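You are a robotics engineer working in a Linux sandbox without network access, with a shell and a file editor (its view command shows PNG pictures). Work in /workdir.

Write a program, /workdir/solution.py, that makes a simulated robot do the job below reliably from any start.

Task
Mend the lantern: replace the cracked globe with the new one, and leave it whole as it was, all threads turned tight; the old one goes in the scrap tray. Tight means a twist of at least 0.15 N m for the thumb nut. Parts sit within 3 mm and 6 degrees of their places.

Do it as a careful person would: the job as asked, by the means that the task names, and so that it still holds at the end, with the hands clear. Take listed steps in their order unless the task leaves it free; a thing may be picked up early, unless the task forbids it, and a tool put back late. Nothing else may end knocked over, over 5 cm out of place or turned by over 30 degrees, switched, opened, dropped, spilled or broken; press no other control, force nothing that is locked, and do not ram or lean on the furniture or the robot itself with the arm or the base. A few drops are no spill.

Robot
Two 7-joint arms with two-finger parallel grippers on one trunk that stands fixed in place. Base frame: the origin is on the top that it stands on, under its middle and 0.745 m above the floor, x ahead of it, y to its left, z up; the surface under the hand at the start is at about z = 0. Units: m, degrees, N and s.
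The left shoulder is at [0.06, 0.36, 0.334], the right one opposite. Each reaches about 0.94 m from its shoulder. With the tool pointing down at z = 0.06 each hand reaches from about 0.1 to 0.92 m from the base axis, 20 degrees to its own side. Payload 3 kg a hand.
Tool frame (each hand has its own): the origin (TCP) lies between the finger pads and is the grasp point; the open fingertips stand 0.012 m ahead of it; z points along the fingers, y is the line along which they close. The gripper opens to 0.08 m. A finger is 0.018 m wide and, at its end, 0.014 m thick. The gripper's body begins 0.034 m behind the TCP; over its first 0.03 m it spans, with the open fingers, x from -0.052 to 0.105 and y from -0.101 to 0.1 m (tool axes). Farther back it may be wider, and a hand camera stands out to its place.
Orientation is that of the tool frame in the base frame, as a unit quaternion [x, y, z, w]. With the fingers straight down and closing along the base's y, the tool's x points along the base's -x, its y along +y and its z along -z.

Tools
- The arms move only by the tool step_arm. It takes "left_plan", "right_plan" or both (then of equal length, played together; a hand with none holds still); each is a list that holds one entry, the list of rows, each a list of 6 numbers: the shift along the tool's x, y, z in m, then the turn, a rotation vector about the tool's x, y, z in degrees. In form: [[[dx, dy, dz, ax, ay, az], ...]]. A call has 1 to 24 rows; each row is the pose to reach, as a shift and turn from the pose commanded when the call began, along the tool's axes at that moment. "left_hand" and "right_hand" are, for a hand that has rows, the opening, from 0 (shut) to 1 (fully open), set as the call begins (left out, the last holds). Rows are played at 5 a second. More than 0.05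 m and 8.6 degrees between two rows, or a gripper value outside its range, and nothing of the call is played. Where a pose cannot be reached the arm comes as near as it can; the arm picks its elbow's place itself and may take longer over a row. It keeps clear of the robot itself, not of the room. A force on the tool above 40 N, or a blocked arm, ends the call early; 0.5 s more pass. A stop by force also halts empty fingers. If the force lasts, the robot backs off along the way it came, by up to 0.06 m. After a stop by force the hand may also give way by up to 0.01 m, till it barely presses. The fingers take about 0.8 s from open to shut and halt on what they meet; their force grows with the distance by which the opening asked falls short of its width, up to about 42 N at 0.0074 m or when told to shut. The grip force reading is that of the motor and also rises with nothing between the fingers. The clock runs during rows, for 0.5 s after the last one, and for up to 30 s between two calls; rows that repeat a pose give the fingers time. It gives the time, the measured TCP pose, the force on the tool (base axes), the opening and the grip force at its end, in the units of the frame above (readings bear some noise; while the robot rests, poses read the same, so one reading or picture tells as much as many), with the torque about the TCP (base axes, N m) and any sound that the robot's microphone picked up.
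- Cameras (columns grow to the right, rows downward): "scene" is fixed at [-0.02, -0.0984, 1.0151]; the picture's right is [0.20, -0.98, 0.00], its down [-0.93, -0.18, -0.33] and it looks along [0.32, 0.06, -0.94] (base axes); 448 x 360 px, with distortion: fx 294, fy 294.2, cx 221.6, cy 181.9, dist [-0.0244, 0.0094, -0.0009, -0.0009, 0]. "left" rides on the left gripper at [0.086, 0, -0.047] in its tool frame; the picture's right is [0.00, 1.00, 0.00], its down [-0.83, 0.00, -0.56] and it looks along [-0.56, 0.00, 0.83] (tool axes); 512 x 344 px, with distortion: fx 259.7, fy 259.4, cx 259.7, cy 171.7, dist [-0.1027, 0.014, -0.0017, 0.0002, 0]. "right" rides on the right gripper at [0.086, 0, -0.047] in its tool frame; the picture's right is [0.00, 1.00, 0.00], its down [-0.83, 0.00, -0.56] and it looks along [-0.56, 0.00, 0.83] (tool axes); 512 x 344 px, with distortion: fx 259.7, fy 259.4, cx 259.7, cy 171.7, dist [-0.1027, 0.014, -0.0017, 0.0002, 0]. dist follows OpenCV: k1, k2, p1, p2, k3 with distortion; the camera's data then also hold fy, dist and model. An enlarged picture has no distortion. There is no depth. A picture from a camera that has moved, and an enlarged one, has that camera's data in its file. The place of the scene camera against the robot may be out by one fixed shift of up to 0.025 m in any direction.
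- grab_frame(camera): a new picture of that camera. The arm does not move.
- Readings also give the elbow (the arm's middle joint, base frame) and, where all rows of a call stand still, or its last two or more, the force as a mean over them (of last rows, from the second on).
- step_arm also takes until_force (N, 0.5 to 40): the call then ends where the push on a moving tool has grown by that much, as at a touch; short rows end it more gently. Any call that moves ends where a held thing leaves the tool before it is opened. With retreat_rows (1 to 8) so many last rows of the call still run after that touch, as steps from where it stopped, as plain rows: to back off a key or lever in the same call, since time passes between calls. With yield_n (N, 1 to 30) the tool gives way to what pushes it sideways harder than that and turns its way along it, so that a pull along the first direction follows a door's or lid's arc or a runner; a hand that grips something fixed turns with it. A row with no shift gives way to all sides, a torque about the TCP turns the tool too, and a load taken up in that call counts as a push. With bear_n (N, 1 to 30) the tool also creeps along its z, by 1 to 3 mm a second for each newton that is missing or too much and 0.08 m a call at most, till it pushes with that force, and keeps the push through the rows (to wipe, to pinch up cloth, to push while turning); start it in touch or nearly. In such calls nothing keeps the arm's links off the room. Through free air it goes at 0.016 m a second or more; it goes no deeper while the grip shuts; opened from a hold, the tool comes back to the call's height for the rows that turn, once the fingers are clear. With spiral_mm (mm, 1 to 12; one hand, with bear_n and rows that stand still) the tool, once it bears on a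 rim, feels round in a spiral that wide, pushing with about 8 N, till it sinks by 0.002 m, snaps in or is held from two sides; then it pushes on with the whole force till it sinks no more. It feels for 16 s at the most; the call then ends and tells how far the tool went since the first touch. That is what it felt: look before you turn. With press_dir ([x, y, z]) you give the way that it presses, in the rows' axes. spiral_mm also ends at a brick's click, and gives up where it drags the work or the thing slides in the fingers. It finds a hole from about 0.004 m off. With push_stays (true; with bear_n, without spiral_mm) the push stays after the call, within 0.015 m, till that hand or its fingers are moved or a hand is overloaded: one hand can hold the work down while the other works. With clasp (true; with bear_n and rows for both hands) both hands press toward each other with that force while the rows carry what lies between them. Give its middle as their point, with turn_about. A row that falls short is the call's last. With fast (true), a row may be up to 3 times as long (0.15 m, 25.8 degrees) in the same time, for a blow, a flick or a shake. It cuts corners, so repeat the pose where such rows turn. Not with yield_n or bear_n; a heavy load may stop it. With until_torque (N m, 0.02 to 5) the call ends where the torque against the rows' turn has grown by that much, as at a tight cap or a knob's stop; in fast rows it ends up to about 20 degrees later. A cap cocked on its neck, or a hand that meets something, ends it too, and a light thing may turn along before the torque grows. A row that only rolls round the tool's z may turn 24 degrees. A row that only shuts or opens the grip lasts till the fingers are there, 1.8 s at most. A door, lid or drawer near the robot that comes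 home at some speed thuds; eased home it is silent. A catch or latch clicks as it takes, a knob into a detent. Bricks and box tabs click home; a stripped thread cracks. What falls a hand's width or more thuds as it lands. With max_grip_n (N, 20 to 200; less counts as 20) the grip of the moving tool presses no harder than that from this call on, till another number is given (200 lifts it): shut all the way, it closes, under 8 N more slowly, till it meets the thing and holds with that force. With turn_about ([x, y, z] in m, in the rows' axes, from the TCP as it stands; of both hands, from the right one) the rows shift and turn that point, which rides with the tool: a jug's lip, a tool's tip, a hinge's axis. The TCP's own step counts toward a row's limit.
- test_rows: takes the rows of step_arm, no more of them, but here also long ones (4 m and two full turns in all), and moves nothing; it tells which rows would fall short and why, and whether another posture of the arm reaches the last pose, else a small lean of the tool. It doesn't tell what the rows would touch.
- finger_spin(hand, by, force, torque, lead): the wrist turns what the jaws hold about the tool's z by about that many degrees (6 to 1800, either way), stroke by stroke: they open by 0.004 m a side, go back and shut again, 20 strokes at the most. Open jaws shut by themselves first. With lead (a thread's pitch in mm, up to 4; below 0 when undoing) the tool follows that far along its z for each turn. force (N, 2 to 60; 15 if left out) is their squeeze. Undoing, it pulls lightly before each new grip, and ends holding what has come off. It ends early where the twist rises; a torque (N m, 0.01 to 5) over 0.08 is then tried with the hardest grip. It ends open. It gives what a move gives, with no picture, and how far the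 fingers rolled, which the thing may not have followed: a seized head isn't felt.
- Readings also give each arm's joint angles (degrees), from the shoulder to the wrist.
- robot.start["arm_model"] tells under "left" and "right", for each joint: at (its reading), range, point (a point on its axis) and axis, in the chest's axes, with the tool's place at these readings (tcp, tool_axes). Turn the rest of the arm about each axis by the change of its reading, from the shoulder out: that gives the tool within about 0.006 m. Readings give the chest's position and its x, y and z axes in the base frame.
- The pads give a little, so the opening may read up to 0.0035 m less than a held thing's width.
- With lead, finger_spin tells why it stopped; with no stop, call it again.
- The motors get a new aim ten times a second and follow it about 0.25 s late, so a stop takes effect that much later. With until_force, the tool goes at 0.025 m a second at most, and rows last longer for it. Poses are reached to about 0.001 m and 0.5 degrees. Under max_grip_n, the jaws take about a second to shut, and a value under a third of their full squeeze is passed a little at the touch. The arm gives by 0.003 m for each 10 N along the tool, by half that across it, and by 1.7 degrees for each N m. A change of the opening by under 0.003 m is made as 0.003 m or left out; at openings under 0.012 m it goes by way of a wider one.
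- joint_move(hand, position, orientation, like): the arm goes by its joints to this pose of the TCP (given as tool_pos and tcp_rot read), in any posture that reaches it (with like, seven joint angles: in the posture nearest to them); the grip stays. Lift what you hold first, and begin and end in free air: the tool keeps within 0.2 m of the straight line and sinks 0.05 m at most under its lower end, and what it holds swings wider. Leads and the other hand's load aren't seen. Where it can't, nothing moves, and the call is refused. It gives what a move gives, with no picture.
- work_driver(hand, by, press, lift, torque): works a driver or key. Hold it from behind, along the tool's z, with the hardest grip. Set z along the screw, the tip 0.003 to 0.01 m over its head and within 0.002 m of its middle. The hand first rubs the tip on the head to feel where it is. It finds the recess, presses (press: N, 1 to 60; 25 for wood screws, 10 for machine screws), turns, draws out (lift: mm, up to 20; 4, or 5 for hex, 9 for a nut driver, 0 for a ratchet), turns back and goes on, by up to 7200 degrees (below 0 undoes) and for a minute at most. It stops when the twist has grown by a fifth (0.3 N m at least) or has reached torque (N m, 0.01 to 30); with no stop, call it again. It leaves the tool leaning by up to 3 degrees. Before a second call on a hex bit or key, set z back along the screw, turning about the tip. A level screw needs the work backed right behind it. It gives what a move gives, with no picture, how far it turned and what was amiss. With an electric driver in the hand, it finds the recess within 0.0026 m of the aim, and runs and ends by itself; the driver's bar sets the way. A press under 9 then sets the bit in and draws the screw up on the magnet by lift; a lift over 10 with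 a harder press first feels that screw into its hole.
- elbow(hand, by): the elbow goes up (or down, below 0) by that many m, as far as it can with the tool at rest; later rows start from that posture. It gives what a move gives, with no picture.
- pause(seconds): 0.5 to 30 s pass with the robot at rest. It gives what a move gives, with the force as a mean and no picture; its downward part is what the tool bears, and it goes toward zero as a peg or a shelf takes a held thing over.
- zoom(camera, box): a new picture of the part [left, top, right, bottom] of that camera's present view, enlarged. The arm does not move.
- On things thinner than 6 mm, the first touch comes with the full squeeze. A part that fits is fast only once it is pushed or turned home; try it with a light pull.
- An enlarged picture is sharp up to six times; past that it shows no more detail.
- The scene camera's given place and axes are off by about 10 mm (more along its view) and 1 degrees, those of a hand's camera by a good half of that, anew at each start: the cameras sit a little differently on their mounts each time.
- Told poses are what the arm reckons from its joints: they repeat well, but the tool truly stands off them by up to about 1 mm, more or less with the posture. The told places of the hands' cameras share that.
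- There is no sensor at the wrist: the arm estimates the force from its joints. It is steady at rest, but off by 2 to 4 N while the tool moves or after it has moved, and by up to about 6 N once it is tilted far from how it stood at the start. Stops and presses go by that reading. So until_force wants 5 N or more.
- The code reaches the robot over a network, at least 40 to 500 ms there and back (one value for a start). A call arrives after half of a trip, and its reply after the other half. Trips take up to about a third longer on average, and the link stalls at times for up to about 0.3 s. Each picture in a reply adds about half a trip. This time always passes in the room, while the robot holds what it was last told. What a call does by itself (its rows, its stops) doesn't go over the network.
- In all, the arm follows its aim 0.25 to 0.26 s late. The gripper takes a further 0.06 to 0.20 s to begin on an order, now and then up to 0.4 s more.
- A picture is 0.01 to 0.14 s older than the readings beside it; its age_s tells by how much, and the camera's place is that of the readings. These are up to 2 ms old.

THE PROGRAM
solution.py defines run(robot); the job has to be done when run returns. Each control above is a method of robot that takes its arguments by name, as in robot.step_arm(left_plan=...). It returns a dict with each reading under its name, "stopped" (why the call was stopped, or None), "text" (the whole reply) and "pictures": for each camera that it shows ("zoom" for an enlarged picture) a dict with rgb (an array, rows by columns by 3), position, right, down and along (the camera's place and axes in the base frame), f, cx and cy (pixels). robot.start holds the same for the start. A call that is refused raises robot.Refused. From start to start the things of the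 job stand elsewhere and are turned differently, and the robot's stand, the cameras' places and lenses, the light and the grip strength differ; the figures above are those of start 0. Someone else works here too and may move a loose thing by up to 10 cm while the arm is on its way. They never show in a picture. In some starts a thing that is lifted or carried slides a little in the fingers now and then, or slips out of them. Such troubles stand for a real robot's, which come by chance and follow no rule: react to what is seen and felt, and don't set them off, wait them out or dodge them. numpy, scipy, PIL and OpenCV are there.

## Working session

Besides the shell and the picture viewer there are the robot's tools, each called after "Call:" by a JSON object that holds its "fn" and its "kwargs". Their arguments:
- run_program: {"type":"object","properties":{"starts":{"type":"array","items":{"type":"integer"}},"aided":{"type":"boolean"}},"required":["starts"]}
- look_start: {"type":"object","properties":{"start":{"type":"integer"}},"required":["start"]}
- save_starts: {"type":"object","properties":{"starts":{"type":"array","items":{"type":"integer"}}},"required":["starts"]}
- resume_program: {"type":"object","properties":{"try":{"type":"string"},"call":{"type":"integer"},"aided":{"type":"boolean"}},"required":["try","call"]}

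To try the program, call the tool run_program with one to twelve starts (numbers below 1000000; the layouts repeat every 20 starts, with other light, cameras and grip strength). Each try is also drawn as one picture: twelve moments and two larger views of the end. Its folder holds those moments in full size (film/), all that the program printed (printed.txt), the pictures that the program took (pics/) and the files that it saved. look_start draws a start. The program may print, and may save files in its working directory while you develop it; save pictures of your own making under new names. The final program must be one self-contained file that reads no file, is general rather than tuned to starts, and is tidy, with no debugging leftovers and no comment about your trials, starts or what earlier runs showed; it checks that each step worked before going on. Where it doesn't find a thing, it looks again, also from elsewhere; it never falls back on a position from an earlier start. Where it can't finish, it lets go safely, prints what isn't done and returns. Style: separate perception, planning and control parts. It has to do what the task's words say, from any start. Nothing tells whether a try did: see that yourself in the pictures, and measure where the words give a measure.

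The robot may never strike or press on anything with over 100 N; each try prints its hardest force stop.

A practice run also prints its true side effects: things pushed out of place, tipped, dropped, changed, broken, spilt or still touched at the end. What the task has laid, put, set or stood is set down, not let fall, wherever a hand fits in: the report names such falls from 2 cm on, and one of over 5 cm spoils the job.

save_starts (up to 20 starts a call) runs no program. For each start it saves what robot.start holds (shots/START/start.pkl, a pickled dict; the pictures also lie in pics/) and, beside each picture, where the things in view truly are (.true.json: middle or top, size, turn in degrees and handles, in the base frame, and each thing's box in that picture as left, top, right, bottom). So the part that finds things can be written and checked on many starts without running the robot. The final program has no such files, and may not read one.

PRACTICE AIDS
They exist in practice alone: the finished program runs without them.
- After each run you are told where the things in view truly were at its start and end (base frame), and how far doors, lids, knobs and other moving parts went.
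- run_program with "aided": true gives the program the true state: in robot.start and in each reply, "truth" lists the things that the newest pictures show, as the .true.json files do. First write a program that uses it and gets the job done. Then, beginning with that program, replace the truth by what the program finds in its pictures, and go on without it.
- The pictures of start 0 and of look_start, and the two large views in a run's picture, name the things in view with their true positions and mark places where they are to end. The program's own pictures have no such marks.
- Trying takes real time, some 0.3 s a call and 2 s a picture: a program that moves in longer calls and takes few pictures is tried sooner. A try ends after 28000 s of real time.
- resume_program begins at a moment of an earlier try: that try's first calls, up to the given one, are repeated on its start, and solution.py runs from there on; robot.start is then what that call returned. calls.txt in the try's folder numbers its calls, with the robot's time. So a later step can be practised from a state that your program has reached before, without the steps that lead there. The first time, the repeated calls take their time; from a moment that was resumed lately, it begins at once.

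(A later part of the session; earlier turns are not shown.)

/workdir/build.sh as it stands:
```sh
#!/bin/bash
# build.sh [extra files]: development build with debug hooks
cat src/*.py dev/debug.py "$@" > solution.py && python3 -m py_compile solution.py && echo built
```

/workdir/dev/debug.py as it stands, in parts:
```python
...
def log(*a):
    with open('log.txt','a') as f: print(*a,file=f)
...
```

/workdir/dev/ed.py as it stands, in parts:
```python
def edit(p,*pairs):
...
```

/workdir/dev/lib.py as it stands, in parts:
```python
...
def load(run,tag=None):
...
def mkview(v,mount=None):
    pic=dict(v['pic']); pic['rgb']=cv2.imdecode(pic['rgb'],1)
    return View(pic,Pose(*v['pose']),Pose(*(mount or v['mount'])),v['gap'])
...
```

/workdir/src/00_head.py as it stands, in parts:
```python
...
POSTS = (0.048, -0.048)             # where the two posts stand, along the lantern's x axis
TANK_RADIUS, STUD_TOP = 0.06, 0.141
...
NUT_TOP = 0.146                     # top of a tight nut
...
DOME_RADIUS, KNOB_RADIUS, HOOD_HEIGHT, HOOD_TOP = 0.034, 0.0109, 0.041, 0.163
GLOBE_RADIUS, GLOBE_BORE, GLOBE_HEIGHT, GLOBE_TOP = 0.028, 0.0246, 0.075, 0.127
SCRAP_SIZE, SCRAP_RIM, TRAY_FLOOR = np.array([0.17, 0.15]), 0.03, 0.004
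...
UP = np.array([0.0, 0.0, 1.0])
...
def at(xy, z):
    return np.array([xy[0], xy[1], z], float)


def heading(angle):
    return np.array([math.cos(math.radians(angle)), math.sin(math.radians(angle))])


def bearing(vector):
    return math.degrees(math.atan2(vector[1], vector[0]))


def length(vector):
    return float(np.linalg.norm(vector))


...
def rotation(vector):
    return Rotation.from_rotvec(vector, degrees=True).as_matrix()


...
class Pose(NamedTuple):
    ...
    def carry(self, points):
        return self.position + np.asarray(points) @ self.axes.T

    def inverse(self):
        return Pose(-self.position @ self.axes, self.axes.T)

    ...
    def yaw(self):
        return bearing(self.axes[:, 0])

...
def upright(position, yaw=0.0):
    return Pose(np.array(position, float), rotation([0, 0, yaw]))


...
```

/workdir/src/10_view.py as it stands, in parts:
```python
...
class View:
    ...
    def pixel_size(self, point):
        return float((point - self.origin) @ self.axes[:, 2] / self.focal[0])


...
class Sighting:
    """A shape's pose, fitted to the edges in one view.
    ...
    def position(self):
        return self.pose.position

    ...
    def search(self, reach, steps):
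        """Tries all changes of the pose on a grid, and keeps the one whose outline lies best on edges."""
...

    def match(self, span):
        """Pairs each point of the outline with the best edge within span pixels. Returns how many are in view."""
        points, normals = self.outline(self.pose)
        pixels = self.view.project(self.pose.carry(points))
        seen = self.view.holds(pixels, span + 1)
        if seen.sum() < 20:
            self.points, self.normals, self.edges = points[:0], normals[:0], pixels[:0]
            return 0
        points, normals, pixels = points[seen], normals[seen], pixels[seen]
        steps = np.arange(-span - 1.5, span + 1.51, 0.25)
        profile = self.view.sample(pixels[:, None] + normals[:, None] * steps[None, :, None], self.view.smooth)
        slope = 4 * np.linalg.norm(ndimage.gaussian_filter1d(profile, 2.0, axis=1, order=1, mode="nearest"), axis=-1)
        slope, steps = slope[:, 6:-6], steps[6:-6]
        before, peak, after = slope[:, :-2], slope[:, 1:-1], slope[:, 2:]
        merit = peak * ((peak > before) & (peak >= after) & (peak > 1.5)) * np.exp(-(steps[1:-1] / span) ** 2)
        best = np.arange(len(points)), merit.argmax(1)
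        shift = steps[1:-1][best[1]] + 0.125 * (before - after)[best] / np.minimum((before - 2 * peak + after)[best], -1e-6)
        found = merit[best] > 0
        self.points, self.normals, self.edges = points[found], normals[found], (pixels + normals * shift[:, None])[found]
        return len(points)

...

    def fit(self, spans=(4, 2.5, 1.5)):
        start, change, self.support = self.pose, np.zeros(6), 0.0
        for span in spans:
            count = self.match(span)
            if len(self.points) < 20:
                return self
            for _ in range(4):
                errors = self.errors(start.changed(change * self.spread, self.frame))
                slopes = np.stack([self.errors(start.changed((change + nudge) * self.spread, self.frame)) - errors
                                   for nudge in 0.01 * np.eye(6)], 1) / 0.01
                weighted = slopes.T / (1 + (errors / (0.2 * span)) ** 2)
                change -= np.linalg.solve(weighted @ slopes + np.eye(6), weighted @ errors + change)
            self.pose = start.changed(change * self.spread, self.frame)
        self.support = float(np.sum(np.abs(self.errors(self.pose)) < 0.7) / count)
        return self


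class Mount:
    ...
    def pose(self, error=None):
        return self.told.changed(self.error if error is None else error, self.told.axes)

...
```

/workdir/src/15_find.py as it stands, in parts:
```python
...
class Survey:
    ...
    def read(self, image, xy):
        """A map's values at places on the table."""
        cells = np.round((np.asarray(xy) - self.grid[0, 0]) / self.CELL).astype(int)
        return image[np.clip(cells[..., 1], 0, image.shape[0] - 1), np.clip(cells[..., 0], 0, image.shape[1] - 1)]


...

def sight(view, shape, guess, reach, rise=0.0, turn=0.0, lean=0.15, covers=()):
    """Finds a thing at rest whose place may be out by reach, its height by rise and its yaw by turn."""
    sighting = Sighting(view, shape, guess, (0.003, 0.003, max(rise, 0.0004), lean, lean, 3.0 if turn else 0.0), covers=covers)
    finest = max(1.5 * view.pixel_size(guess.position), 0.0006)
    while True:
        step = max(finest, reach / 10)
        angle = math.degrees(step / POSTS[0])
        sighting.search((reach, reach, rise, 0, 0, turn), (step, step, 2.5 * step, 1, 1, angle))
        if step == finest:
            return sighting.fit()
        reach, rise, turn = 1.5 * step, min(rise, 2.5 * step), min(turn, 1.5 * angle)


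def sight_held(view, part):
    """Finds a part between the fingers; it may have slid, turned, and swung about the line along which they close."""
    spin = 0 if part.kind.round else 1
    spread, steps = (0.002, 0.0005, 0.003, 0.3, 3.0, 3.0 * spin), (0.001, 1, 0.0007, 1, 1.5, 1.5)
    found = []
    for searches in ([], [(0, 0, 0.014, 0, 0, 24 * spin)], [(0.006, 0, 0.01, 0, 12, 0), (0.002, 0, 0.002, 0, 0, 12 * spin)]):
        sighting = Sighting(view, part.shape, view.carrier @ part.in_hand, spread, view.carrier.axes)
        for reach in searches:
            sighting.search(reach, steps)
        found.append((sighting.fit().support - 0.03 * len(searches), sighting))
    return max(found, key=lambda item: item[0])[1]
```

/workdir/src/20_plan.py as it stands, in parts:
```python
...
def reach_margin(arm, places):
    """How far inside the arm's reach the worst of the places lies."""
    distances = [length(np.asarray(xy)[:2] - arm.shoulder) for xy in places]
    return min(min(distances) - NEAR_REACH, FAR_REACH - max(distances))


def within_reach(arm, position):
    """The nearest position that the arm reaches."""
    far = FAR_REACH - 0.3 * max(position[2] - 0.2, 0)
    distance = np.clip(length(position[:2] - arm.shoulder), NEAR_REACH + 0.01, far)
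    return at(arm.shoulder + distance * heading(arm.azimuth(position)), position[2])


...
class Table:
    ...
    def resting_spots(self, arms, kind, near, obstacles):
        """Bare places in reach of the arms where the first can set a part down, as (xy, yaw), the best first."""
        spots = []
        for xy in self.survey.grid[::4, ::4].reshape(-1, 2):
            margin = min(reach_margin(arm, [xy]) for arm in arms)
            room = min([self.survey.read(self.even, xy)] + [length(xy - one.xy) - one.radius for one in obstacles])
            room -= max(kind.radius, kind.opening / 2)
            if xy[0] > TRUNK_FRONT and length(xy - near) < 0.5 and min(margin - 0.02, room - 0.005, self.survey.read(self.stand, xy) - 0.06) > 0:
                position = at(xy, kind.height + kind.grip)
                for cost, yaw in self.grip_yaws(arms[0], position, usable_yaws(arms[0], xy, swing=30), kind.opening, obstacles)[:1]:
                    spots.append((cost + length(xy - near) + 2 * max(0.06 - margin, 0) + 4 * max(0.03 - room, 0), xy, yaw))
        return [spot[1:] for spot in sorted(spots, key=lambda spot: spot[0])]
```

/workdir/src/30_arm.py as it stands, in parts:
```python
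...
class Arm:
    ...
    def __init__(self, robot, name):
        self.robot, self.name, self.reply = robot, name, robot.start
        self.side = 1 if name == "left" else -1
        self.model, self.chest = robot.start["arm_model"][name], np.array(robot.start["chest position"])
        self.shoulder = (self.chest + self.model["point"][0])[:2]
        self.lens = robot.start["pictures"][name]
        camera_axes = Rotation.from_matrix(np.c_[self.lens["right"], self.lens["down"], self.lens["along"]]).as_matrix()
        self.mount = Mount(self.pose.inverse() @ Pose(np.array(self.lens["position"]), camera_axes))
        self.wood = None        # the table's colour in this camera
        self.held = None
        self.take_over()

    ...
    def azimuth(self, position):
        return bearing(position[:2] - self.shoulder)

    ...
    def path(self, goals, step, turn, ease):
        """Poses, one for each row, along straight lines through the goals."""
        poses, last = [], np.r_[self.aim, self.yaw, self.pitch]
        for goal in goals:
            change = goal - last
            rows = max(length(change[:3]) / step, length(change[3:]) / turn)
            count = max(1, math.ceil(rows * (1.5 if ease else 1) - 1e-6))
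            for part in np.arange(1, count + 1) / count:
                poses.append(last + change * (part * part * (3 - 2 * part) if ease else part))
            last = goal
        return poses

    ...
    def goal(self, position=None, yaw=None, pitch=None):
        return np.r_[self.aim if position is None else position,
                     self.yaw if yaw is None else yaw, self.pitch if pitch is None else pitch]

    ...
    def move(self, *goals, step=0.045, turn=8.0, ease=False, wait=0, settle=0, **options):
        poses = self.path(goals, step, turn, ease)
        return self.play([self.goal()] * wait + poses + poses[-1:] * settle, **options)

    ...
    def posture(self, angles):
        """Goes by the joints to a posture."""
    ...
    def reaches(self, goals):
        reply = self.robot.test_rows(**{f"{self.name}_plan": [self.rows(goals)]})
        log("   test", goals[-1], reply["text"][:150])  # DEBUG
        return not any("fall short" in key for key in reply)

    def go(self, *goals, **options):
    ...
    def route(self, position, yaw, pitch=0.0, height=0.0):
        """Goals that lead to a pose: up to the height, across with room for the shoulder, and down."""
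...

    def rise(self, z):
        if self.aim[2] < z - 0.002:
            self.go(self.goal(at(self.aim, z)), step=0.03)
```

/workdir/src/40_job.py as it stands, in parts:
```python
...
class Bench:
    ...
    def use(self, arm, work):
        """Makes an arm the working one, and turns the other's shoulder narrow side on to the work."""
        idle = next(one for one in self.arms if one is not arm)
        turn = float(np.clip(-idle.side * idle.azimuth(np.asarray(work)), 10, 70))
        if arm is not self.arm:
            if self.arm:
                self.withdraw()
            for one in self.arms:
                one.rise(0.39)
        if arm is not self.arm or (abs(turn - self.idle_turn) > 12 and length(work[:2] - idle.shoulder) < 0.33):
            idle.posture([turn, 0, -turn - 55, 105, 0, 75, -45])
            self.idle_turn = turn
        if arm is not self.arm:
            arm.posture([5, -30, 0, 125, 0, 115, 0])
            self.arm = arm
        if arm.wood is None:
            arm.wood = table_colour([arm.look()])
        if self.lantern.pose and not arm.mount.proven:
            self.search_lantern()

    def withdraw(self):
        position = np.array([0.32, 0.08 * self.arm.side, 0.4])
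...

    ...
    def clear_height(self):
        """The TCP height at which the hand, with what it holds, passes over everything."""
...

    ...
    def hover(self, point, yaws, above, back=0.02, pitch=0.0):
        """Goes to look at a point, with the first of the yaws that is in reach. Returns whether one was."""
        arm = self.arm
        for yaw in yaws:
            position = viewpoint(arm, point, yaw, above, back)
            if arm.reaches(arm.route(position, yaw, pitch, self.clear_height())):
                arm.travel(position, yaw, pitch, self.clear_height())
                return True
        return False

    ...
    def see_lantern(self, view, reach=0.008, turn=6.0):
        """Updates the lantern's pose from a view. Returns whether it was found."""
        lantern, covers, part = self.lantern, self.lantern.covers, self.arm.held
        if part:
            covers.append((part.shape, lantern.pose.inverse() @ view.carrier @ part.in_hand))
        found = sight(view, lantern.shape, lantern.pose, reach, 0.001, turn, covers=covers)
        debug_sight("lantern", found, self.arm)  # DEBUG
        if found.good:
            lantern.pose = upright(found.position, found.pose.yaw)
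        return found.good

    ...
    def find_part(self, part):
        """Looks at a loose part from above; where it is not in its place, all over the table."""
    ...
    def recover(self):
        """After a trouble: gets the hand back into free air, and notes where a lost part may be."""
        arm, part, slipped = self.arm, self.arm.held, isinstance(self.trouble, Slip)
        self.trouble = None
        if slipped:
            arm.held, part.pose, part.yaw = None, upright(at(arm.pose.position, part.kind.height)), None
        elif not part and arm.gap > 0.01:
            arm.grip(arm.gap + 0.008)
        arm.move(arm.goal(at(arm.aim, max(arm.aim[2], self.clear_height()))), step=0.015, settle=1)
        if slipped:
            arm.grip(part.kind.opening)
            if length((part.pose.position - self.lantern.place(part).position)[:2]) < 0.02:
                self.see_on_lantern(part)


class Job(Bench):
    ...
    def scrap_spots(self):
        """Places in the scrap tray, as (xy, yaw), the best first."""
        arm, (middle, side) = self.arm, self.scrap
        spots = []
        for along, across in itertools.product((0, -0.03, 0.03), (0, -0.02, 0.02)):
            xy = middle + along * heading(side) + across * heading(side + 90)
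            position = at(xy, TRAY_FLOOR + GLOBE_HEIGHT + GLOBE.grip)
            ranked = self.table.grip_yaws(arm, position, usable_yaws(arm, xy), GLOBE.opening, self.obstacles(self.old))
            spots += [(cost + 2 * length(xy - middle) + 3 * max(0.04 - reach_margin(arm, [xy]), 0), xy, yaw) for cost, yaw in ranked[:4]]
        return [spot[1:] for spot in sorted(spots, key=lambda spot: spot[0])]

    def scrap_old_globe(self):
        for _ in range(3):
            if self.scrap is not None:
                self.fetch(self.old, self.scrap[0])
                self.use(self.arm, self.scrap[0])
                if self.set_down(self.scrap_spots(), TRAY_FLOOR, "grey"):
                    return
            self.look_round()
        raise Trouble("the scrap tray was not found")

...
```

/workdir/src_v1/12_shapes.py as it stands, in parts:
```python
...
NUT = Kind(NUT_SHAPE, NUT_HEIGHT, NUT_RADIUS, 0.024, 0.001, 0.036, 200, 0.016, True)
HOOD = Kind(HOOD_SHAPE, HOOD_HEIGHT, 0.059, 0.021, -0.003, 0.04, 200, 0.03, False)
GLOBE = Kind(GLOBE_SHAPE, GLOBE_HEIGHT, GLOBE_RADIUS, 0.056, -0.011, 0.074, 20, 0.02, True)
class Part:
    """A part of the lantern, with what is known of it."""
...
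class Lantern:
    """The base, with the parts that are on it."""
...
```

View /workdir/my/a.png

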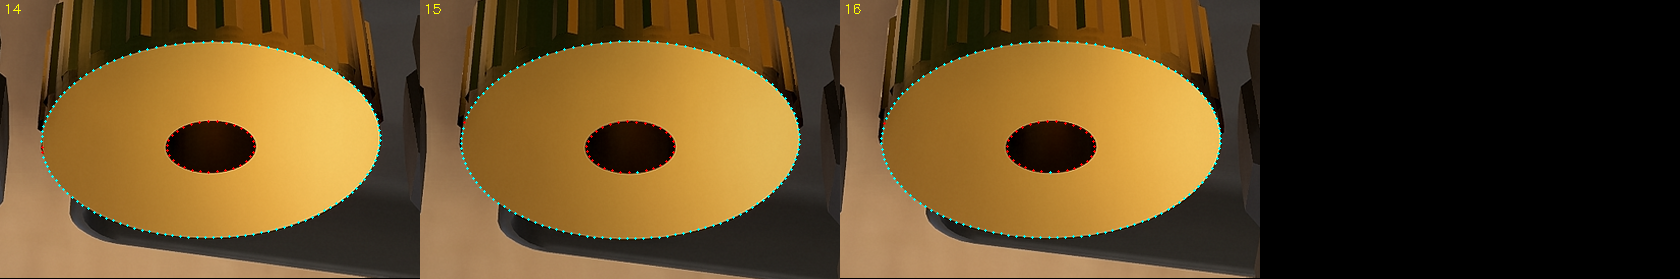

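```bash
cd /workdir; python3 - <<'E'
from dev.ed import edit
edit('src/10_view.py',
("""    def fit(self, spans=(4, 2.5, 1.5)):
        start, change, self.support = self.pose, np.zeros(6), 0.0
        for span in spans:
""","""    def fit(self):
        start, change, self.support = self.pose, np.zeros(6), 0.0
        wide = [span for span in (16, 8) if span * self.view.pixel_size(self.position) < 0.0013]
        for span in wide + [4, 2.5, 1.5]:
"""))
s=open('src/15_find.py').read()
a=s.index('def sight(view'); b=s.index('def sight_held')
s=s[:a]+'''def sight(view, shape, guess, reach, rise=0.0, turn=0.0, lean=0.15, covers=()):
    """Finds a thing at rest whose place may be out by reach, its height by rise and its yaw by turn."""
    spread = (0.003, 0.003, max(rise, 0.0004), lean, lean, 3.0 if turn else 0.0)
    found = []
    for share in (0, 0.4, 1):
        sighting = Sighting(view, shape, guess, spread, covers=covers)
        if share:
            sighting.home_in(share * reach, share * rise, share * turn)
        found.append(sighting.fit())
        if sighting.support > 0.85:
            break
    return max(found, key=lambda sighting: sighting.support)


'''+s[b:]
open('src/15_find.py','w').write(s)
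edit('src/10_view.py',
('''    def match(self, span):''','''    def home_in(self, reach, rise, turn):
        """Searches on finer and finer grids of place, height and yaw."""
        finest = max(1.5 * self.view.pixel_size(self.position), 0.0006)
        step = None
        while step != finest:
            step = max(finest, reach / 10)
            angle = math.degrees(step / POSTS[0])
            self.search((reach, reach, rise, 0, 0, turn), (step, step, 2.5 * step, 1, 1, angle))
            reach, rise, turn = 2 * step, min(rise, 2.5 * step), min(turn, 2 * angle)

    def match(self, span):'''))
E
cat > dev/t13.py <<'E'
# regression: lantern sightings from perturbed guesses
from dev.lib import *
import time,sys
from multiprocessing import Pool
def state(v):
    T=[o for o in v['truth'] or [] if 'centre' in o]
    b=[o for o in T if o['name']=='lantern base']
    if not b: return None
    b=b[0]; pose=upright(at(b['centre'],0),b['yaw']); inv=pose.inverse(); parts=[]; held=None; tool=Pose(*v['pose'])
    for o in T:
        k={'thumb nut':NUT,'lantern hood':HOOD,'new globe':GLOBE,'cracked globe':GLOBE}.get(o['name'])
        if not k: continue
        top=np.array(o['centre'])+UP*k.height/2; l=inv.carry(top)
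        if length(tool.position-top)<0.016 and abs(v['gap']-k.width)<0.003: held=(k.shape,inv@upright(top,o['yaw'])); continue
        if k is NUT:
            if abs(abs(l[0])-0.048)<0.004 and abs(l[1])<0.004 and l[2]<0.156:
                p=Part('n',NUT,'',0.048*np.sign(l[0]),NUT_TOP); p.rise=float(np.clip(l[2]-NUT_TOP,0,0.006)); parts.append(p)
        elif length(l[:2])<0.005 and l[2]<(0.166 if k is HOOD else 0.13): parts.append(Part('x',k,'',0,HOOD_TOP if k is HOOD else GLOBE_TOP))
    L=Lantern(parts); L.pose=pose
    return L,held
def one(a):
    run,v=a; st=state(v)
    if not st: return []
    L,held=st; rng=np.random.default_rng(v['n']); w=mkview(v); out=[]
    for k in range(2):
        reach,turn,d,dy=(0.003,2,0.0012,0.8) if v['tag']=='lineup' else ((0.0155,9,0.002,2) if k==0 else (0.029,25,0.012,15))
        g=upright(L.pose.position+at(rng.uniform(-d,d,2),0),L.pose.yaw+rng.uniform(-dy,dy))
        cov=L.covers+([(held[0],g.inverse()@L.pose@held[1])] if held else [])
        t=time.time(); f=sight(w,L.shape,g,reach,0.0,turn,covers=cov); t=time.time()-t
        post=max(length((f.pose.carry([x,0,STUD_TOP])-L.pose.carry([x,0,STUD_TOP]))[:2]) for x in POSTS)
        out.append((run,v['n'],v['tag'],k,round(f.support,2),round(post*1000,1),round(f.position[2]*1000,1),round(t,1)))
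    return out
if __name__=='__main__':
    jobs=[(r,v) for r in sys.argv[1:] for v in load(r) if v['tag'] in('overview','lineup')]
    with Pool(4) as p: R=sum(p.map(one,jobs),[])
    for tag in('overview','lineup'):
        X=np.array([r[4:] for r in R if r[2]==tag]); print(tag,len(X),'sup pct',np.percentile(X[:,0],[0,5,50]),'err',np.percentile(X[:,1],[50,95,100]),'t',X[:,3].mean())
    for r in R:
        if r[4]<0.65 or r[5]>1.8: print(r)
E
nproc; time python3 -m dev.t13 019_start100 019_start107 019_start104
```

```text
2
overview 160 sup pct [0.68   0.7095 0.84  ] err [0.8 1.6 1.9] t 0.549375
lineup 54 sup pct [0.7   0.73  0.885] err [0.5 1.6 1.8] t 0.09074074074074076
('019_start100', 42, 'overview', 0, 0.79, 1.9, np.float64(-0.5), 0.6)
('019_start100', 42, 'overview', 1, 0.78, 1.9, np.float64(-0.5), 0.9)
real	0m26.056s
user	0m48.216s
sys	0m1.491s
```

```bash
cd /workdir; cat > dev/t14.py <<'E'
from dev.lib import *
st=pickle.load(open('shots/0/start.pkl','rb')); m=st['arm_model']['right']
def fk(angles):
    position, axes = np.array(m["tcp"]), np.array(m["tool_axes"])
    for joint in reversed(range(7)):
        turn = rotation(np.array(m["axis"][joint]) * (angles[joint] - m["at"][joint]))
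        position, axes = m["point"][joint] + turn @ (position - m["point"][joint]), turn @ axes
    return position+[0,0,0.334],axes[:,2]
print(m['range'])
for q2,q4,q6 in ((0,105,75),(-15,105,75),(-15,115,75),(-20,115,75),(-15,115,90)):
    print(q2,q4,q6,[np.round(fk([t,q2,-t-55,q4,0,q6,-45])[0],2) for t in (10,30,50)], np.round(fk([30,q2,-85,q4,0,q6,-45])[1],2))
E
python3 -m dev.t14; python3 - <<'E'
import json,glob
# anything tall near the parked hands?
seen={}
for f in glob.glob('/workdir/shots/*/pics/*scene*.true.json')+glob.glob('/workdir/shots/*/*.true.json'):
    d=json.load(open(f)); d=d if isinstance(d,list) else d.get('things',d)
    for o in d:
        c=o.get('centre') or o.get('middle')
        if c and abs(c[1])>0.55 and c[0]<0.6: seen[(o['name'],tuple(c))]=o.get('size')
for k,v in list(seen.items())[:40]: print(k,v)
E
```

```text
[[-164.0, 164.0], [-99.0, 99.0], [-164.0, 164.0], [6.0, 174.0], [-164.0, 164.0], [-33.0, 179.0], [-209.0, 119.0]]
0 105 75 [array([ 0.38, -0.82,  0.42]), array([ 0.38, -0.82,  0.42]), array([ 0.38, -0.82,  0.42])] [-0. -0. -1.]
-15 105 75 [array([ 0.35, -0.83,  0.48]), array([ 0.36, -0.83,  0.43]), array([ 0.37, -0.84,  0.38])] [ 0.22  0.13 -0.97]
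-15 115 75 [array([ 0.35, -0.78,  0.4 ]), array([ 0.35, -0.78,  0.35]), array([ 0.36, -0.78,  0.31])] [ 0.12  0.27 -0.96]
-20 115 75 [array([ 0.34, -0.79,  0.42]), array([ 0.35, -0.79,  0.36]), array([ 0.36, -0.78,  0.3 ])] [ 0.19  0.31 -0.93]
-15 115 90 [array([ 0.32, -0.74,  0.39]), array([ 0.32, -0.74,  0.35]), array([ 0.32, -0.73,  0.31])] [-0.04  0.46 -0.88]
('small tier', (0.33, -0.57, 0.013)) [0.072, 0.072, 0.025]
('small tier', (0.28, -0.57, 0.013)) [0.072, 0.072, 0.025]
('small tier', (0.33, -0.67, 0.013)) [0.072, 0.072, 0.025]
```

```bash
cd /workdir; python3 - <<'E'
from dev.ed import edit
edit('src/40_job.py',
("""        turn = float(np.clip(-idle.side * idle.azimuth(np.asarray(work)), 10, 70))
        if arm is not self.arm:
            if self.arm:
                self.withdraw()
            for one in self.arms:
                one.rise(0.39)
        if arm is not self.arm or (abs(turn - self.idle_turn) > 12 and length(work[:2] - idle.shoulder) < 0.33):
            idle.posture([turn, 0, -turn - 55, 105, 0, 75, -45])
""","""        turn = float(np.clip(10 - idle.side * idle.azimuth(np.asarray(work)), 10, 55))
        if not self.arm:
            for one in self.arms:
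                one.rise(0.39)
        elif arm is not self.arm:
            self.withdraw()
        if arm is not self.arm or (abs(turn - self.idle_turn) > 10 and length(work[:2] - idle.shoulder) < 0.33):
            idle.posture([turn, -15, -turn - 55, 110, 0, 75, -45])
"""),
("""        found = sight(view, lantern.shape, lantern.pose, reach, 0.001, turn, covers=covers)
""","""        guess = upright(at(lantern.pose.position, 0), lantern.pose.yaw)
        found = sight(view, lantern.shape, guess, reach, 0.0, turn, covers=covers)
"""),
("""        arm.move(arm.goal(at(arm.aim, max(arm.aim[2], self.clear_height()))), step=0.015, settle=1)
""","""        arm.escape(self.clear_height())
"""),
("""            spots += [(cost + 2 * length(xy - middle) + 3 * max(0.04 - reach_margin(arm, [xy]), 0), xy, yaw) for cost, yaw in ranked[:4]]
""","""            spots += [(cost + 2 * length(xy - middle) + 3 * crampedness(arm, xy), xy, yaw) for cost, yaw in ranked[:4]]
"""),
("""    def scrap_old_globe(self):
        for _ in range(3):
""","""    def scrapped(self):
        \"\"\"Looks whether the cracked globe already stands in the scrap tray.\"\"\"
        if self.old.pose is None or self.scrap is None:
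            return False
        self.find_part(self.old)
        offset = upright(at(self.scrap[0], 0), self.scrap[1]).inverse().carry(self.old.pose.position)[:2]
        return bool(np.all(np.abs(offset) < SCRAP_SIZE / 2 - GLOBE_RADIUS))

    def scrap_old_globe(self):
        if self.scrapped():
            return
        for _ in range(3):
"""))
edit('src/20_plan.py',
("""def within_reach(arm, position):""","""def crampedness(arm, xy):
    \"\"\"By how much a place is too near to the ends of the arm's reach, or to the other arm's shoulder, for comfort.\"\"\"
    return max(0.04 - reach_margin(arm, [xy]), 0) + max(0.25 - length(xy - arm.other_shoulder), 0)


def within_reach(arm, position):"""),
("""spots.append((cost + length(xy - near) + 2 * max(0.06 - margin, 0) + 4 * max(0.03 - room, 0), xy, yaw))""",
"""cost += length(xy - near) + 4 * max(0.03 - room, 0) + 3 * max(crampedness(arm, xy) for arm in arms)
                    spots.append((cost, xy, yaw))"""))
edit('src/30_arm.py',
("""        self.lens = robot""","""        self.other_shoulder = self.shoulder * [1, -1]
        self.lens = robot"""),
("""            rows = max(length(change[:3]) / step, length(change[3:]) / turn)
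""","""            near = min(length(pose[:2] - self.other_shoulder) for pose in (last, goal)) < 0.25
            rows = max(length(change[:3]) / min(step, 0.018 if near else 1), length(change[3:]) / turn)
"""),
("""        reply = self.robot.test_rows(**{f"{self.name}_plan": [self.rows(goals)]})
        log("   test", goals[-1], reply["text"][:150])  # DEBUG
        return not any("fall short" in key for key in reply)
""","""        \"\"\"Whether the arm can go all the way through the goals.\"\"\"
        poses = self.path(goals, 0.018, 20, False)
        for first in range(0, len(poses), 24):
            reply = self.robot.test_rows(**{f"{self.name}_plan": [self.rows(poses[first:first + 24])]})
            if any("fall short" in key for key in reply):
                log("   test", goals[-1], first, len(poses), reply["text"][:200])  # DEBUG
                return False
        return True
"""),
("""    def rise(self, z):""","""    def escape(self, z):
        \"\"\"Goes gently up to a height; where the robot itself is in the way, at a slant.\"\"\"
        away = at(heading(bearing(self.aim[:2] - self.other_shoulder)), 0)
        for slant in (0.0, 0.25, 0.5):
            way = max(z - self.aim[2], 0.0)
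            if not self.move(self.goal(self.aim + way * (UP + slant * away)), step=0.015, settle=1):
                return

    def rise(self, z):"""))
E
grep -n "ease" src/*.py
```

```text
src/30_arm.py:51:    def path(self, goals, step, turn, ease):
src/30_arm.py:58:            count = max(1, math.ceil(rows * (1.5 if ease else 1) - 1e-6))
src/30_arm.py:60:                poses.append(last + change * (part * part * (3 - 2 * part) if ease else part))
src/30_arm.py:95:    def move(self, *goals, step=0.045, turn=8.0, ease=False, wait=0, settle=0, **options):
src/30_arm.py:96:        poses = self.path(goals, step, turn, ease)
```

```bash
cd /workdir; python3 - <<'E'
from dev.ed import edit
edit('src/30_arm.py',
("""        \"\"\"Whether the arm can go all the way through the goals.\"\"\"
        poses = self.path(goals, 0.018, 20, False)
        for first in range(0, len(poses), 24):
            reply = self.robot.test_rows(**{f"{self.name}_plan": [self.rows(poses[first:first + 24])]})
            if any("fall short" in key for key in reply):
                log("   test", goals[-1], first, len(poses), reply["text"][:200])  # DEBUG
                return False
        return True
""","""        reply = self.robot.test_rows(**{f"{self.name}_plan": [self.rows(goals)]})
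        if "fall short" in reply["text"]: log("   test", goals[-1], reply["text"][:200])  # DEBUG
        return not any("fall short" in key for key in reply)
"""),
("def path(self, goals, step, turn, ease):","def path(self, goals, step, turn):"),
("""            count = max(1, math.ceil(rows * (1.5 if ease else 1) - 1e-6))
            for part in np.arange(1, count + 1) / count:
                poses.append(last + change * (part * part * (3 - 2 * part) if ease else part))
""","""            poses += list(np.linspace(last, goal, 1 + max(1, math.ceil(rows - 1e-6)))[1:])
"""),
("turn=8.0, ease=False, wait=0","turn=8.0, wait=0"),
("self.path(goals, step, turn, ease)","self.path(goals, step, turn)"))
edit('src/40_job.py',
("""        arm = self.arm
        for yaw in yaws:
            goals = arm.route(position, yaw, height=self.clear_height())
            if arm.reaches(goals + [arm.goal(position - UP * 0.006, yaw + turn, 0) for turn in {-swing, swing}]):
""","""        \"\"\"The first of the yaws with which the tool gets down to a position and can swing there, or None.\"\"\"
        arm, height = self.arm, self.clear_height()
        for yaw in yaws:
            goals = arm.route(at(position, height), yaw, height=height)
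            goals += [arm.goal(at(position, z), yaw, 0) for z in np.linspace(height, position[2], 15)]
            if arm.reaches(goals + [arm.goal(position - UP * 0.006, yaw + turn, 0) for turn in (-swing, swing)]):
"""))
E
./build.sh; python3 dev/lint.py solution.py
```

```text
built
unused local side in __init__
unused local others in likely_places
unused local R in debug_move
undefined resumed in debug_resume
unused os
attr? self CELL 520
attr? self CELL 576
attr? self CELL 587
attr? found append 618
attr? found append 633
attr? found append 1005
attr? found append 304
attr? self SPREAD 374
attr? found append 1007
attr? self CELL 508
attr? self CELL 508
attr? found append 560
attr? self CELL 574
attr? self CELL 591
attr? self CELL 520
attr? self CELL 520
attr? self CELL 527
attr? self CELL 558
attr? self CELL 560
```

Call:
{"fn": "run_program", "kwargs": {"starts": [124,123,127,121,112,118], "aided": true}}

```text
start 124: the program ran to its end; ended at 1261 s after 898 calls; force stops 0; side effects: none; picture: runs/022_start124/film.png
truly, at the start (base frame, m): lantern base middle [0.206, -0.2, 0.071], turned -55.0 degrees; new globe middle [0.258, 0.1, 0.042], turned 72.0 degrees; lantern hood middle [0.206, -0.2, 0.143], turned -55.0 degrees; thumb nut middle [0.179, -0.161, 0.139], turned -55.0 degrees; thumb nut middle [0.233, -0.24, 0.139], turned -55.0 degrees; cracked globe middle [0.206, -0.2, 0.09], turned -55.0 degrees; scrap tray top [0.291, -0.405, 0.004], turned -105.0 degrees; leaflet middle [0.537, -0.245, 0.133], turned -83.0 degrees; scrap tray middle [0.291, -0.405, 0.015], turned -105.0 degrees; small tier middle [0.33, -0.67, 0.013], turned -93.0 degrees; blue pyjama shorts middle [0.846, -0.201, 0.034], its own corners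 (two of the hem, then the upper outer ends) [[0.892, -0.211, 0.001], [0.883, -0.082, 0.001], [0.779, -0.083, 0.006], [0.753, -0.231, 0.002]], the middle of its top edge [0.826, -0.125, 0.001], 18% lying open
truly, at the end (base frame, m): lantern base middle [0.226, -0.181, 0.071], turned -94.0 degrees; new globe middle [0.226, -0.181, 0.09], turned 69.0 degrees; lantern hood middle [0.226, -0.181, 0.143], turned -94.0 degrees; thumb nut middle [0.23, -0.133, 0.139], turned 96.0 degrees; thumb nut middle [0.223, -0.229, 0.139], turned 111.0 degrees; cracked globe middle [0.302, -0.39, 0.042], turned -121.0 degrees; scrap tray top [0.291, -0.405, 0.004], turned -105.0 degrees; small tier middle [0.33, -0.67, 0.013], turned -93.0 degrees; parts tray middle [0.243, 0.104, 0.008], turned -99.0 degrees
A nut is tight, at about 0.24 N m.
A nut is tight, at about 0.21 N m.
The lantern is mended.

start 123: the program ran to its end; ended at 1284 s after 949 calls; force stops 0; side effects: none; picture: runs/022_start123/film.png
truly, at the start (base frame, m): lantern base middle [0.194, -0.117, 0.071], turned -170.0 degrees; new globe middle [0.227, 0.069, 0.042], turned -150.0 degrees; lantern hood middle [0.194, -0.117, 0.143], turned -170.0 degrees; thumb nut middle [0.241, -0.108, 0.139], turned -170.0 degrees; thumb nut middle [0.146, -0.125, 0.139], turned -170.0 degrees; cracked globe middle [0.194, -0.117, 0.09], turned -170.0 degrees; scrap tray top [0.246, -0.327, 0.004], turned -83.0 degrees; small tier middle [0.33, -0.57, 0.013], turned -93.0 degrees; leaflet middle [0.575, -0.146, 0.133], turned -98.0 degrees; scrap tray middle [0.246, -0.327, 0.015], turned -83.0 degrees
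truly, at the end (base frame, m): lantern base middle [0.187, -0.103, 0.071], turned 172.0 degrees; new globe middle [0.187, -0.103, 0.09], turned 140.0 degrees; lantern hood middle [0.187, -0.103, 0.143], turned 172.0 degrees; thumb nut middle [0.235, -0.11, 0.139], turned 76.0 degrees; thumb nut middle [0.14, -0.096, 0.139], turned 86.0 degrees; cracked globe middle [0.266, -0.325, 0.042], turned -120.0 degrees; scrap tray top [0.246, -0.327, 0.004], turned -83.0 degrees; small tier middle [0.33, -0.57, 0.013], turned -93.0 degrees; parts tray middle [0.255, 0.132, 0.008], turned -100.0 degrees
A nut is tight, at about 0.19 N m.
A nut is tight, at about 0.27 N m.
The lantern is mended.

start 127: the program ran to its end; ended at 1492 s after 897 calls; force stops 0; side effects: none; picture: runs/022_start127/film.png
truly, at the start (base frame, m): lantern base middle [0.224, 0.066, 0.071], turned -127.0 degrees; new globe middle [0.239, 0.301, 0.042], turned -155.0 degrees; lantern hood middle [0.224, 0.066, 0.143], turned -127.0 degrees; thumb nut middle [0.253, 0.105, 0.139], turned -127.0 degrees; thumb nut middle [0.195, 0.028, 0.139], turned -127.0 degrees; cracked globe middle [0.224, 0.066, 0.09], turned -127.0 degrees; scrap tray top [0.257, -0.166, 0.004], turned -114.0 degrees; leaflet middle [0.547, 0.077, 0.133], turned -90.0 degrees; parts tray middle [0.28, 0.316, 0.008], turned -93.0 degrees
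truly, at the end (base frame, m): lantern base middle [0.204, 0.074, 0.071], turned -152.0 degrees; new globe middle [0.205, 0.073, 0.09], turned 115.0 degrees; lantern hood middle [0.205, 0.073, 0.143], turned -152.0 degrees; thumb nut middle [0.247, 0.096, 0.139], turned 32.0 degrees; thumb nut middle [0.162, 0.051, 0.139], turned -53.0 degrees; cracked globe middle [0.253, -0.164, 0.042], turned -120.0 degrees; scrap tray top [0.257, -0.166, 0.004], turned -114.0 degrees; leaflet middle [0.547, 0.077, 0.133], turned -90.0 degrees
A nut is tight, at about 0.22 N m.
A nut is tight, at about 0.21 N m.
The lantern is mended.

start 121: the program ran to its end; ended at 1446 s after 1003 calls; force stops 0; side effects: none; picture: runs/022_start121/film.png
truly, at the start (base frame, m): lantern base middle [0.145, 0.04, 0.071], turned -111.0 degrees; new globe middle [0.342, 0.221, 0.042], turned -135.0 degrees; lantern hood middle [0.145, 0.04, 0.143], turned -111.0 degrees; thumb nut middle [0.162, 0.085, 0.139], turned -111.0 degrees; thumb nut middle [0.127, -0.005, 0.139], turned -111.0 degrees; cracked globe middle [0.145, 0.04, 0.09], turned -111.0 degrees; scrap tray top [0.246, -0.189, 0.004], turned -63.0 degrees; leaflet middle [0.573, 0.054, 0.133], turned -89.0 degrees; parts tray middle [0.307, 0.268, 0.008], turned -86.0 degrees; blue pyjama shorts middle [0.846, -0.001, 0.034], its own corners (two of the hem, then the upper outer ends) [[0.892, -0.011, 0.001], [0.883, 0.118, 0.001], [0.779, 0.117, 0.006], [0.753, -0.031, 0.002]], the middle of its top edge [0.826, 0.075, 0.001], 18% lying open
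truly, at the end (base frame, m): lantern base middle [0.148, 0.043, 0.071], turned -148.0 degrees; new globe middle [0.148, 0.043, 0.09], turned 136.0 degrees; lantern hood middle [0.147, 0.043, 0.143], turned -148.0 degrees; thumb nut middle [0.189, 0.068, 0.139], turned 30.0 degrees; thumb nut middle [0.107, 0.018, 0.139], turned 52.0 degrees; cracked globe middle [0.249, -0.184, 0.042], turned -120.0 degrees; scrap tray top [0.246, -0.189, 0.004], turned -63.0 degrees; scrap tray middle [0.246, -0.189, 0.015], turned -63.0 degrees; leaflet middle [0.573, 0.054, 0.133], turned -89.0 degrees
Trouble: the thumb nut could not be lined up
A nut is tight, at about 0.36 N m.
A nut is tight, at about 0.25 N m.
The lantern is mended.

start 112: the program ran to its end; ended at 1195 s after 754 calls; force stops 0; side effects: none; picture: runs/022_start112/film.png
truly, at the start (base frame, m): lantern base middle [0.192, -0.103, 0.071], turned -117.0 degrees; new globe middle [0.219, 0.186, 0.042], turned 137.0 degrees; lantern hood middle [0.192, -0.103, 0.143], turned -117.0 degrees; thumb nut middle [0.214, -0.061, 0.139], turned -117.0 degrees; thumb nut middle [0.17, -0.146, 0.139], turned -117.0 degrees; cracked globe middle [0.192, -0.103, 0.09], turned -117.0 degrees; scrap tray top [0.3, -0.311, 0.004], turned -117.0 degrees; leaflet middle [0.538, -0.159, 0.133], turned -88.0 degrees; scrap tray middle [0.3, -0.311, 0.015], turned -117.0 degrees; blue pyjama shorts middle [0.796, -0.101, 0.034], its own corners (two of the hem, then the upper outer ends) [[0.842, -0.111, 0.001], [0.833, 0.018, 0.001], [0.729, 0.017, 0.006], [0.703, -0.131, 0.002]], the middle of its top edge [0.776, -0.025, 0.001], 18% lying open; small tier middle [0.28, -0.57, 0.013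], turned -93.0 degrees; folded red shorts middle [0.796, 0.257, 0.024], turned 91.0 degrees
truly, at the end (base frame, m): lantern base middle [0.186, -0.097, 0.071], turned -110.0 degrees; new globe middle [0.187, -0.097, 0.09], turned -31.0 degrees; lantern hood middle [0.187, -0.097, 0.143], turned -110.0 degrees; thumb nut middle [0.202, -0.052, 0.139], turned 139.0 degrees; thumb nut middle [0.237, 0.001, 0.007], turned 69.0 degrees; cracked globe middle [0.297, -0.32, 0.042], turned -121.0 degrees; scrap tray top [0.3, -0.311, 0.004], turned -117.0 degrees; small tier middle [0.28, -0.57, 0.013], turned -93.0 degrees; parts tray middle [0.275, 0.187, 0.008], turned -88.0 degrees; leaflet middle [0.538, -0.159, 0.133], turned -88.0 degrees
Trouble: the thumb nut could not be lined up
Trouble: there is no room to take the thumb nut
Trouble: there is no room to take the thumb nut
Trouble: there is no room to take the thumb nut
Trouble: there is no room to take the thumb nut
Trouble: there is no room to take the thumb nut
Trouble: there is no room to take the thumb nut
Not done: screw on the second nut; tighten the second nut; tighten the first nut; take the hands away

start 118: the program ran to its end; ended at 1305 s after 919 calls; force stops 0; side effects: none; picture: runs/022_start118/film.png
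truly, at the start (base frame, m): lantern base middle [0.313, 0.046, 0.071], turned -123.0 degrees; new globe middle [0.217, 0.238, 0.042], turned 54.0 degrees; lantern hood middle [0.313, 0.046, 0.143], turned -123.0 degrees; thumb nut middle [0.34, 0.086, 0.139], turned -123.0 degrees; thumb nut middle [0.287, 0.006, 0.139], turned -123.0 degrees; cracked globe middle [0.313, 0.046, 0.09], turned -123.0 degrees; scrap tray top [0.327, -0.233, 0.004], turned -54.0 degrees; leaflet middle [0.574, 0.077, 0.133], turned -90.0 degrees; scrap tray middle [0.327, -0.233, 0.015], turned -54.0 degrees; folded red shorts middle [0.846, 0.357, 0.024], turned 91.0 degrees; folded grey shorts middle [0.853, 0.371, 0.008], turned 89.0 degrees; parts tray middle [0.311, 0.274, 0.008], turned -87.0 degrees
truly, at the end (base frame, m): lantern base middle [0.326, 0.053, 0.071], turned 168.0 degrees; new globe middle [0.326, 0.053, 0.09], turned -77.0 degrees; lantern hood middle [0.326, 0.053, 0.143], turned 168.0 degrees; thumb nut middle [0.373, 0.043, 0.139], turned 7.0 degrees; thumb nut middle [0.279, 0.064, 0.139], turned 18.0 degrees; cracked globe middle [0.329, -0.236, 0.042], turned -121.0 degrees; scrap tray top [0.327, -0.233, 0.004], turned -54.0 degrees; leaflet middle [0.574, 0.077, 0.133], turned -90.0 degrees; parts tray middle [0.311, 0.274, 0.008], turned -87.0 degrees
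A nut is tight, at about 0.15 N m.
A nut is tight, at about 0.32 N m.
The lantern is mended.
```

```bash
cd /workdir; for s in 112 121; do echo == $s; grep -B16 -A12 'TROUBLE the thumb nut could not' runs/022_start$s/log.txt | grep -v '^nut\|  stroke\|truth' | cut -c1-250; done
```

```text
== 112
  #120 [872] lantern sup 0.77 [ 184.9 -109.4   -0.1] yaw 75.0 tilt 0.0 
  #121 [880] held thumb nut sup 0.99 [197.3 -62.6 167.9] yaw 74.8 tilt 0.5 in hand [0.2 0.1 1.2] pitch -0.0 gap 0.0242
  #121 [880] lantern sup 0.70 [ 185.6 -109.     0.1] yaw 74.8 tilt 0.0 
  #122 [884] held thumb nut sup 0.97 [198.7 -62.8 168.4] yaw 74.8 tilt 0.5 in hand [0.3 0.1 1.2] pitch 0.1 gap 0.0242
  #122 [884] lantern sup 0.66 [ 185.6 -109.     0. ] yaw 75.1 tilt 0.1 
  #123 [888] held thumb nut sup 0.97 [198.6 -62.7 168. ] yaw 74.8 tilt 0.5 in hand [0.2 0.1 1.2] pitch 0.2 gap 0.0242
  #123 [888] lantern sup 0.70 [ 185.4 -108.9    0. ] yaw 75.1 tilt 0.1 
  #124 [891] held thumb nut sup 0.99 [197.4 -62.4 168. ] yaw 74.8 tilt 0.4 in hand [0.3 0.1 1.2] pitch 0.1 gap 0.0242
  #124 [891] lantern sup 0.69 [ 185.4 -109.    -0. ] yaw 74.7 tilt 0.1 
   test [  0.126   0.016   0.009 -60.      0.   ] left hand would fall short: row 18, 19 (row 18: the arm would meet the robot's body; short by 0.006 m and 0.0 degrees; no clear posture reaches the last pose from here; it does with the tool turned by
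  #125 [895] held thumb nut sup 0.97 [302.3 -31.6 199. ] yaw 59.8 tilt 0.2 in hand [-0.   0.   1.4] pitch -0.1 gap 0.0242
spot [ 0.302 -0.032] -120.0 1.0
  ~[909.4] l [ 0.3018 -0.0316  0.0151] yaw -120 err [0.1 0.2 4.7] F [-0.1, 0.3, 1.9] Tz -0.02 gap 0.0242 q7 -28.6 stopped in row 20 (left hand): the force on the tool changed by as much as was asked; the commanded pose now l 
  #126 [909] held thumb nut sup 0.95 [301.9 -31.4  13.9] yaw 59.6 tilt 0.2 in hand [0.2 0.  1.2] pitch -0.0 gap 0.0242
down thumb nut True -0.1 [-0.1  0.3  1.9]
  #127 [912] thumb nut sup 0.85 [301.8 -31.9  14.1] yaw 59.6 tilt 0.0 
TROUBLE the thumb nut could not be lined up 914.2
  #128 [918] thumb nut sup 0.78 [302.1 -32.5  13.9] yaw 59.6 tilt 0.0 
  #129 [927] thumb nut sup 0.87 [301.8 -32.   14. ] yaw 59.6 tilt 0.1 
pull thumb nut [-0.4  0.8 -1.8] 0.0242
pull thumb nut [ 0.5  0.  -1.2] 0.0242
  #130 [944] lantern sup 0.83 [ 185.1 -109.1    0.1] yaw 74.9 tilt 0.0 
  #131 [954] held thumb nut sup 0.98 [198.5 -62.5 167.9] yaw 74.8 tilt 0.3 in hand [0.3 0.1 0.7] pitch 0.4 gap 0.0242
  #131 [954] lantern sup 0.77 [ 185.4 -108.7    0. ] yaw 74.7 tilt 0.0 
  ~[963.6] l [ 0.1973 -0.0617  0.1534] yaw -105 err [0.2 0.7 1.5] F [0.9, 2.0, 1.0] Tz -0.02 gap 0.0242 q7 -23.5 stopped in row 24 (left hand): the force on the tool changed by as much as was asked; the commanded pose now l 
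  #132 [964] held thumb nut sup 0.99 [197.4 -61.5 152.8] yaw 74.9 tilt 0.1 in hand [0.2 0.  0.6] pitch 0.4 gap 0.0242
down thumb nut True 0.8 [0.9 2.  1. ]
  #133 [968] thumb nut sup 0.76 [197.4 -61.7 152.8] yaw 74.7 tilt 0.1 
== 121
pull thumb nut [-0.2 -0.1 -3.1] 0.0235
  #152 [958] lantern sup 0.80 [146.2  46.   -0.1] yaw 74.9 tilt 0.1 
  #153 [968] held thumb nut sup 0.93 [133.7  -1.1 167.2] yaw 75.0 tilt 0.2 in hand [ 0.4 -0.   0.7] pitch 0.0 gap 0.0235
  #153 [968] lantern sup 0.74 [145.9  45.3   0.4] yaw 74.9 tilt 0.0 
  #154 [971] held thumb nut sup 0.93 [132.8  -1.4 168.5] yaw 75.0 tilt 0.3 in hand [ 0.4 -0.   0.6] pitch -0.1 gap 0.0235
  #154 [971] lantern sup 0.72 [146.   45.7   0.4] yaw 74.9 tilt 0.1 
  #155 [974] held thumb nut sup 0.93 [133.7  -0.9 167.4] yaw 75.0 tilt 0.3 in hand [ 0.4 -0.   0.7] pitch 0.0 gap 0.0235
  #155 [974] lantern sup 0.82 [145.8  45.6   0.4] yaw 74.9 tilt 0.1 
  #156 [978] held thumb nut sup 0.93 [132.6  -0.6 168.5] yaw 75.0 tilt 0.4 in hand [ 0.4 -0.   0.6] pitch -0.0 gap 0.0235
  #156 [978] lantern sup 0.69 [145.7  46.1   0.4] yaw 74.9 tilt 0.1 
  #157 [984] held thumb nut sup 0.91 [270.5 224.5 198.7] yaw 119.9 tilt 0.2 in hand [ 0.2 -0.   0.8] pitch 0.1 gap 0.0235
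spot [0.27  0.224] 120.0 1.0
  ~[996.3] r [0.2704 0.2245 0.0188] yaw 120 err [0.1 0.3 9. ] F [-0.1, 0.1, -0.7] Tz 0.04 gap 0.0235 q7 -29.5 stopped in row 15 (right hand): the force on the tool changed by as much as was asked; the commanded pose now  
  #158 [996] held thumb nut sup 1.00 [270.6 224.2  18.2] yaw 120.4 tilt 0.3 in hand [ 0.4 -0.   0.6] pitch 0.1 gap 0.0235
down thumb nut True 4.2 [-0.1  0.1 -0.7]
  #159 [999] thumb nut sup 0.84 [269.9 224.5  18. ] yaw 120.4 tilt 0.1 
TROUBLE the thumb nut could not be lined up 1000.8
  #160 [1005] thumb nut sup 0.90 [269.4 224.6  18.3] yaw 120.4 tilt 0.0 
  #161 [1014] thumb nut sup 0.89 [270.2 224.3  18.1] yaw 120.4 tilt 0.0 
pull thumb nut [ 0.4 -0.2 -1.6] 0.0235
pull thumb nut [ 0.4 -0.1 -1.6] 0.0235
  #162 [1025] lantern sup 0.82 [146.   46.3  -0.2] yaw 75.0 tilt 0.1 
  #163 [1034] held thumb nut sup 0.94 [132.8  -0.6 168.1] yaw 75.2 tilt 0.3 in hand [ 0.2 -0.   1.1] pitch 0.2 gap 0.0235
  #163 [1034] lantern sup 0.71 [145.8  45.9   0.4] yaw 74.9 tilt 0.1 
  ~[1043.3] r [ 0.1337 -0.001   0.1534] yaw 75 err [-0.2 -0.4  1.4] F [0.8, -1.2, -0.9] Tz 0.06 gap 0.0235 q7 -21.8 stopped in row 24 (right hand): the force on the tool changed by as much as was asked; the commanded pose now  
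  #164 [1043] held thumb nut sup 0.95 [133.7  -1.1 152.3] yaw 75.2 tilt 0.3 in hand [ 0.1 -0.   1.1] pitch 0.1 gap 0.0235
down thumb nut True -0.2 [ 0.8 -1.2 -0.9]
  #165 [1047] thumb nut sup 0.83 [133.7  -0.5 152.2] yaw 74.9 tilt 0.1 
```

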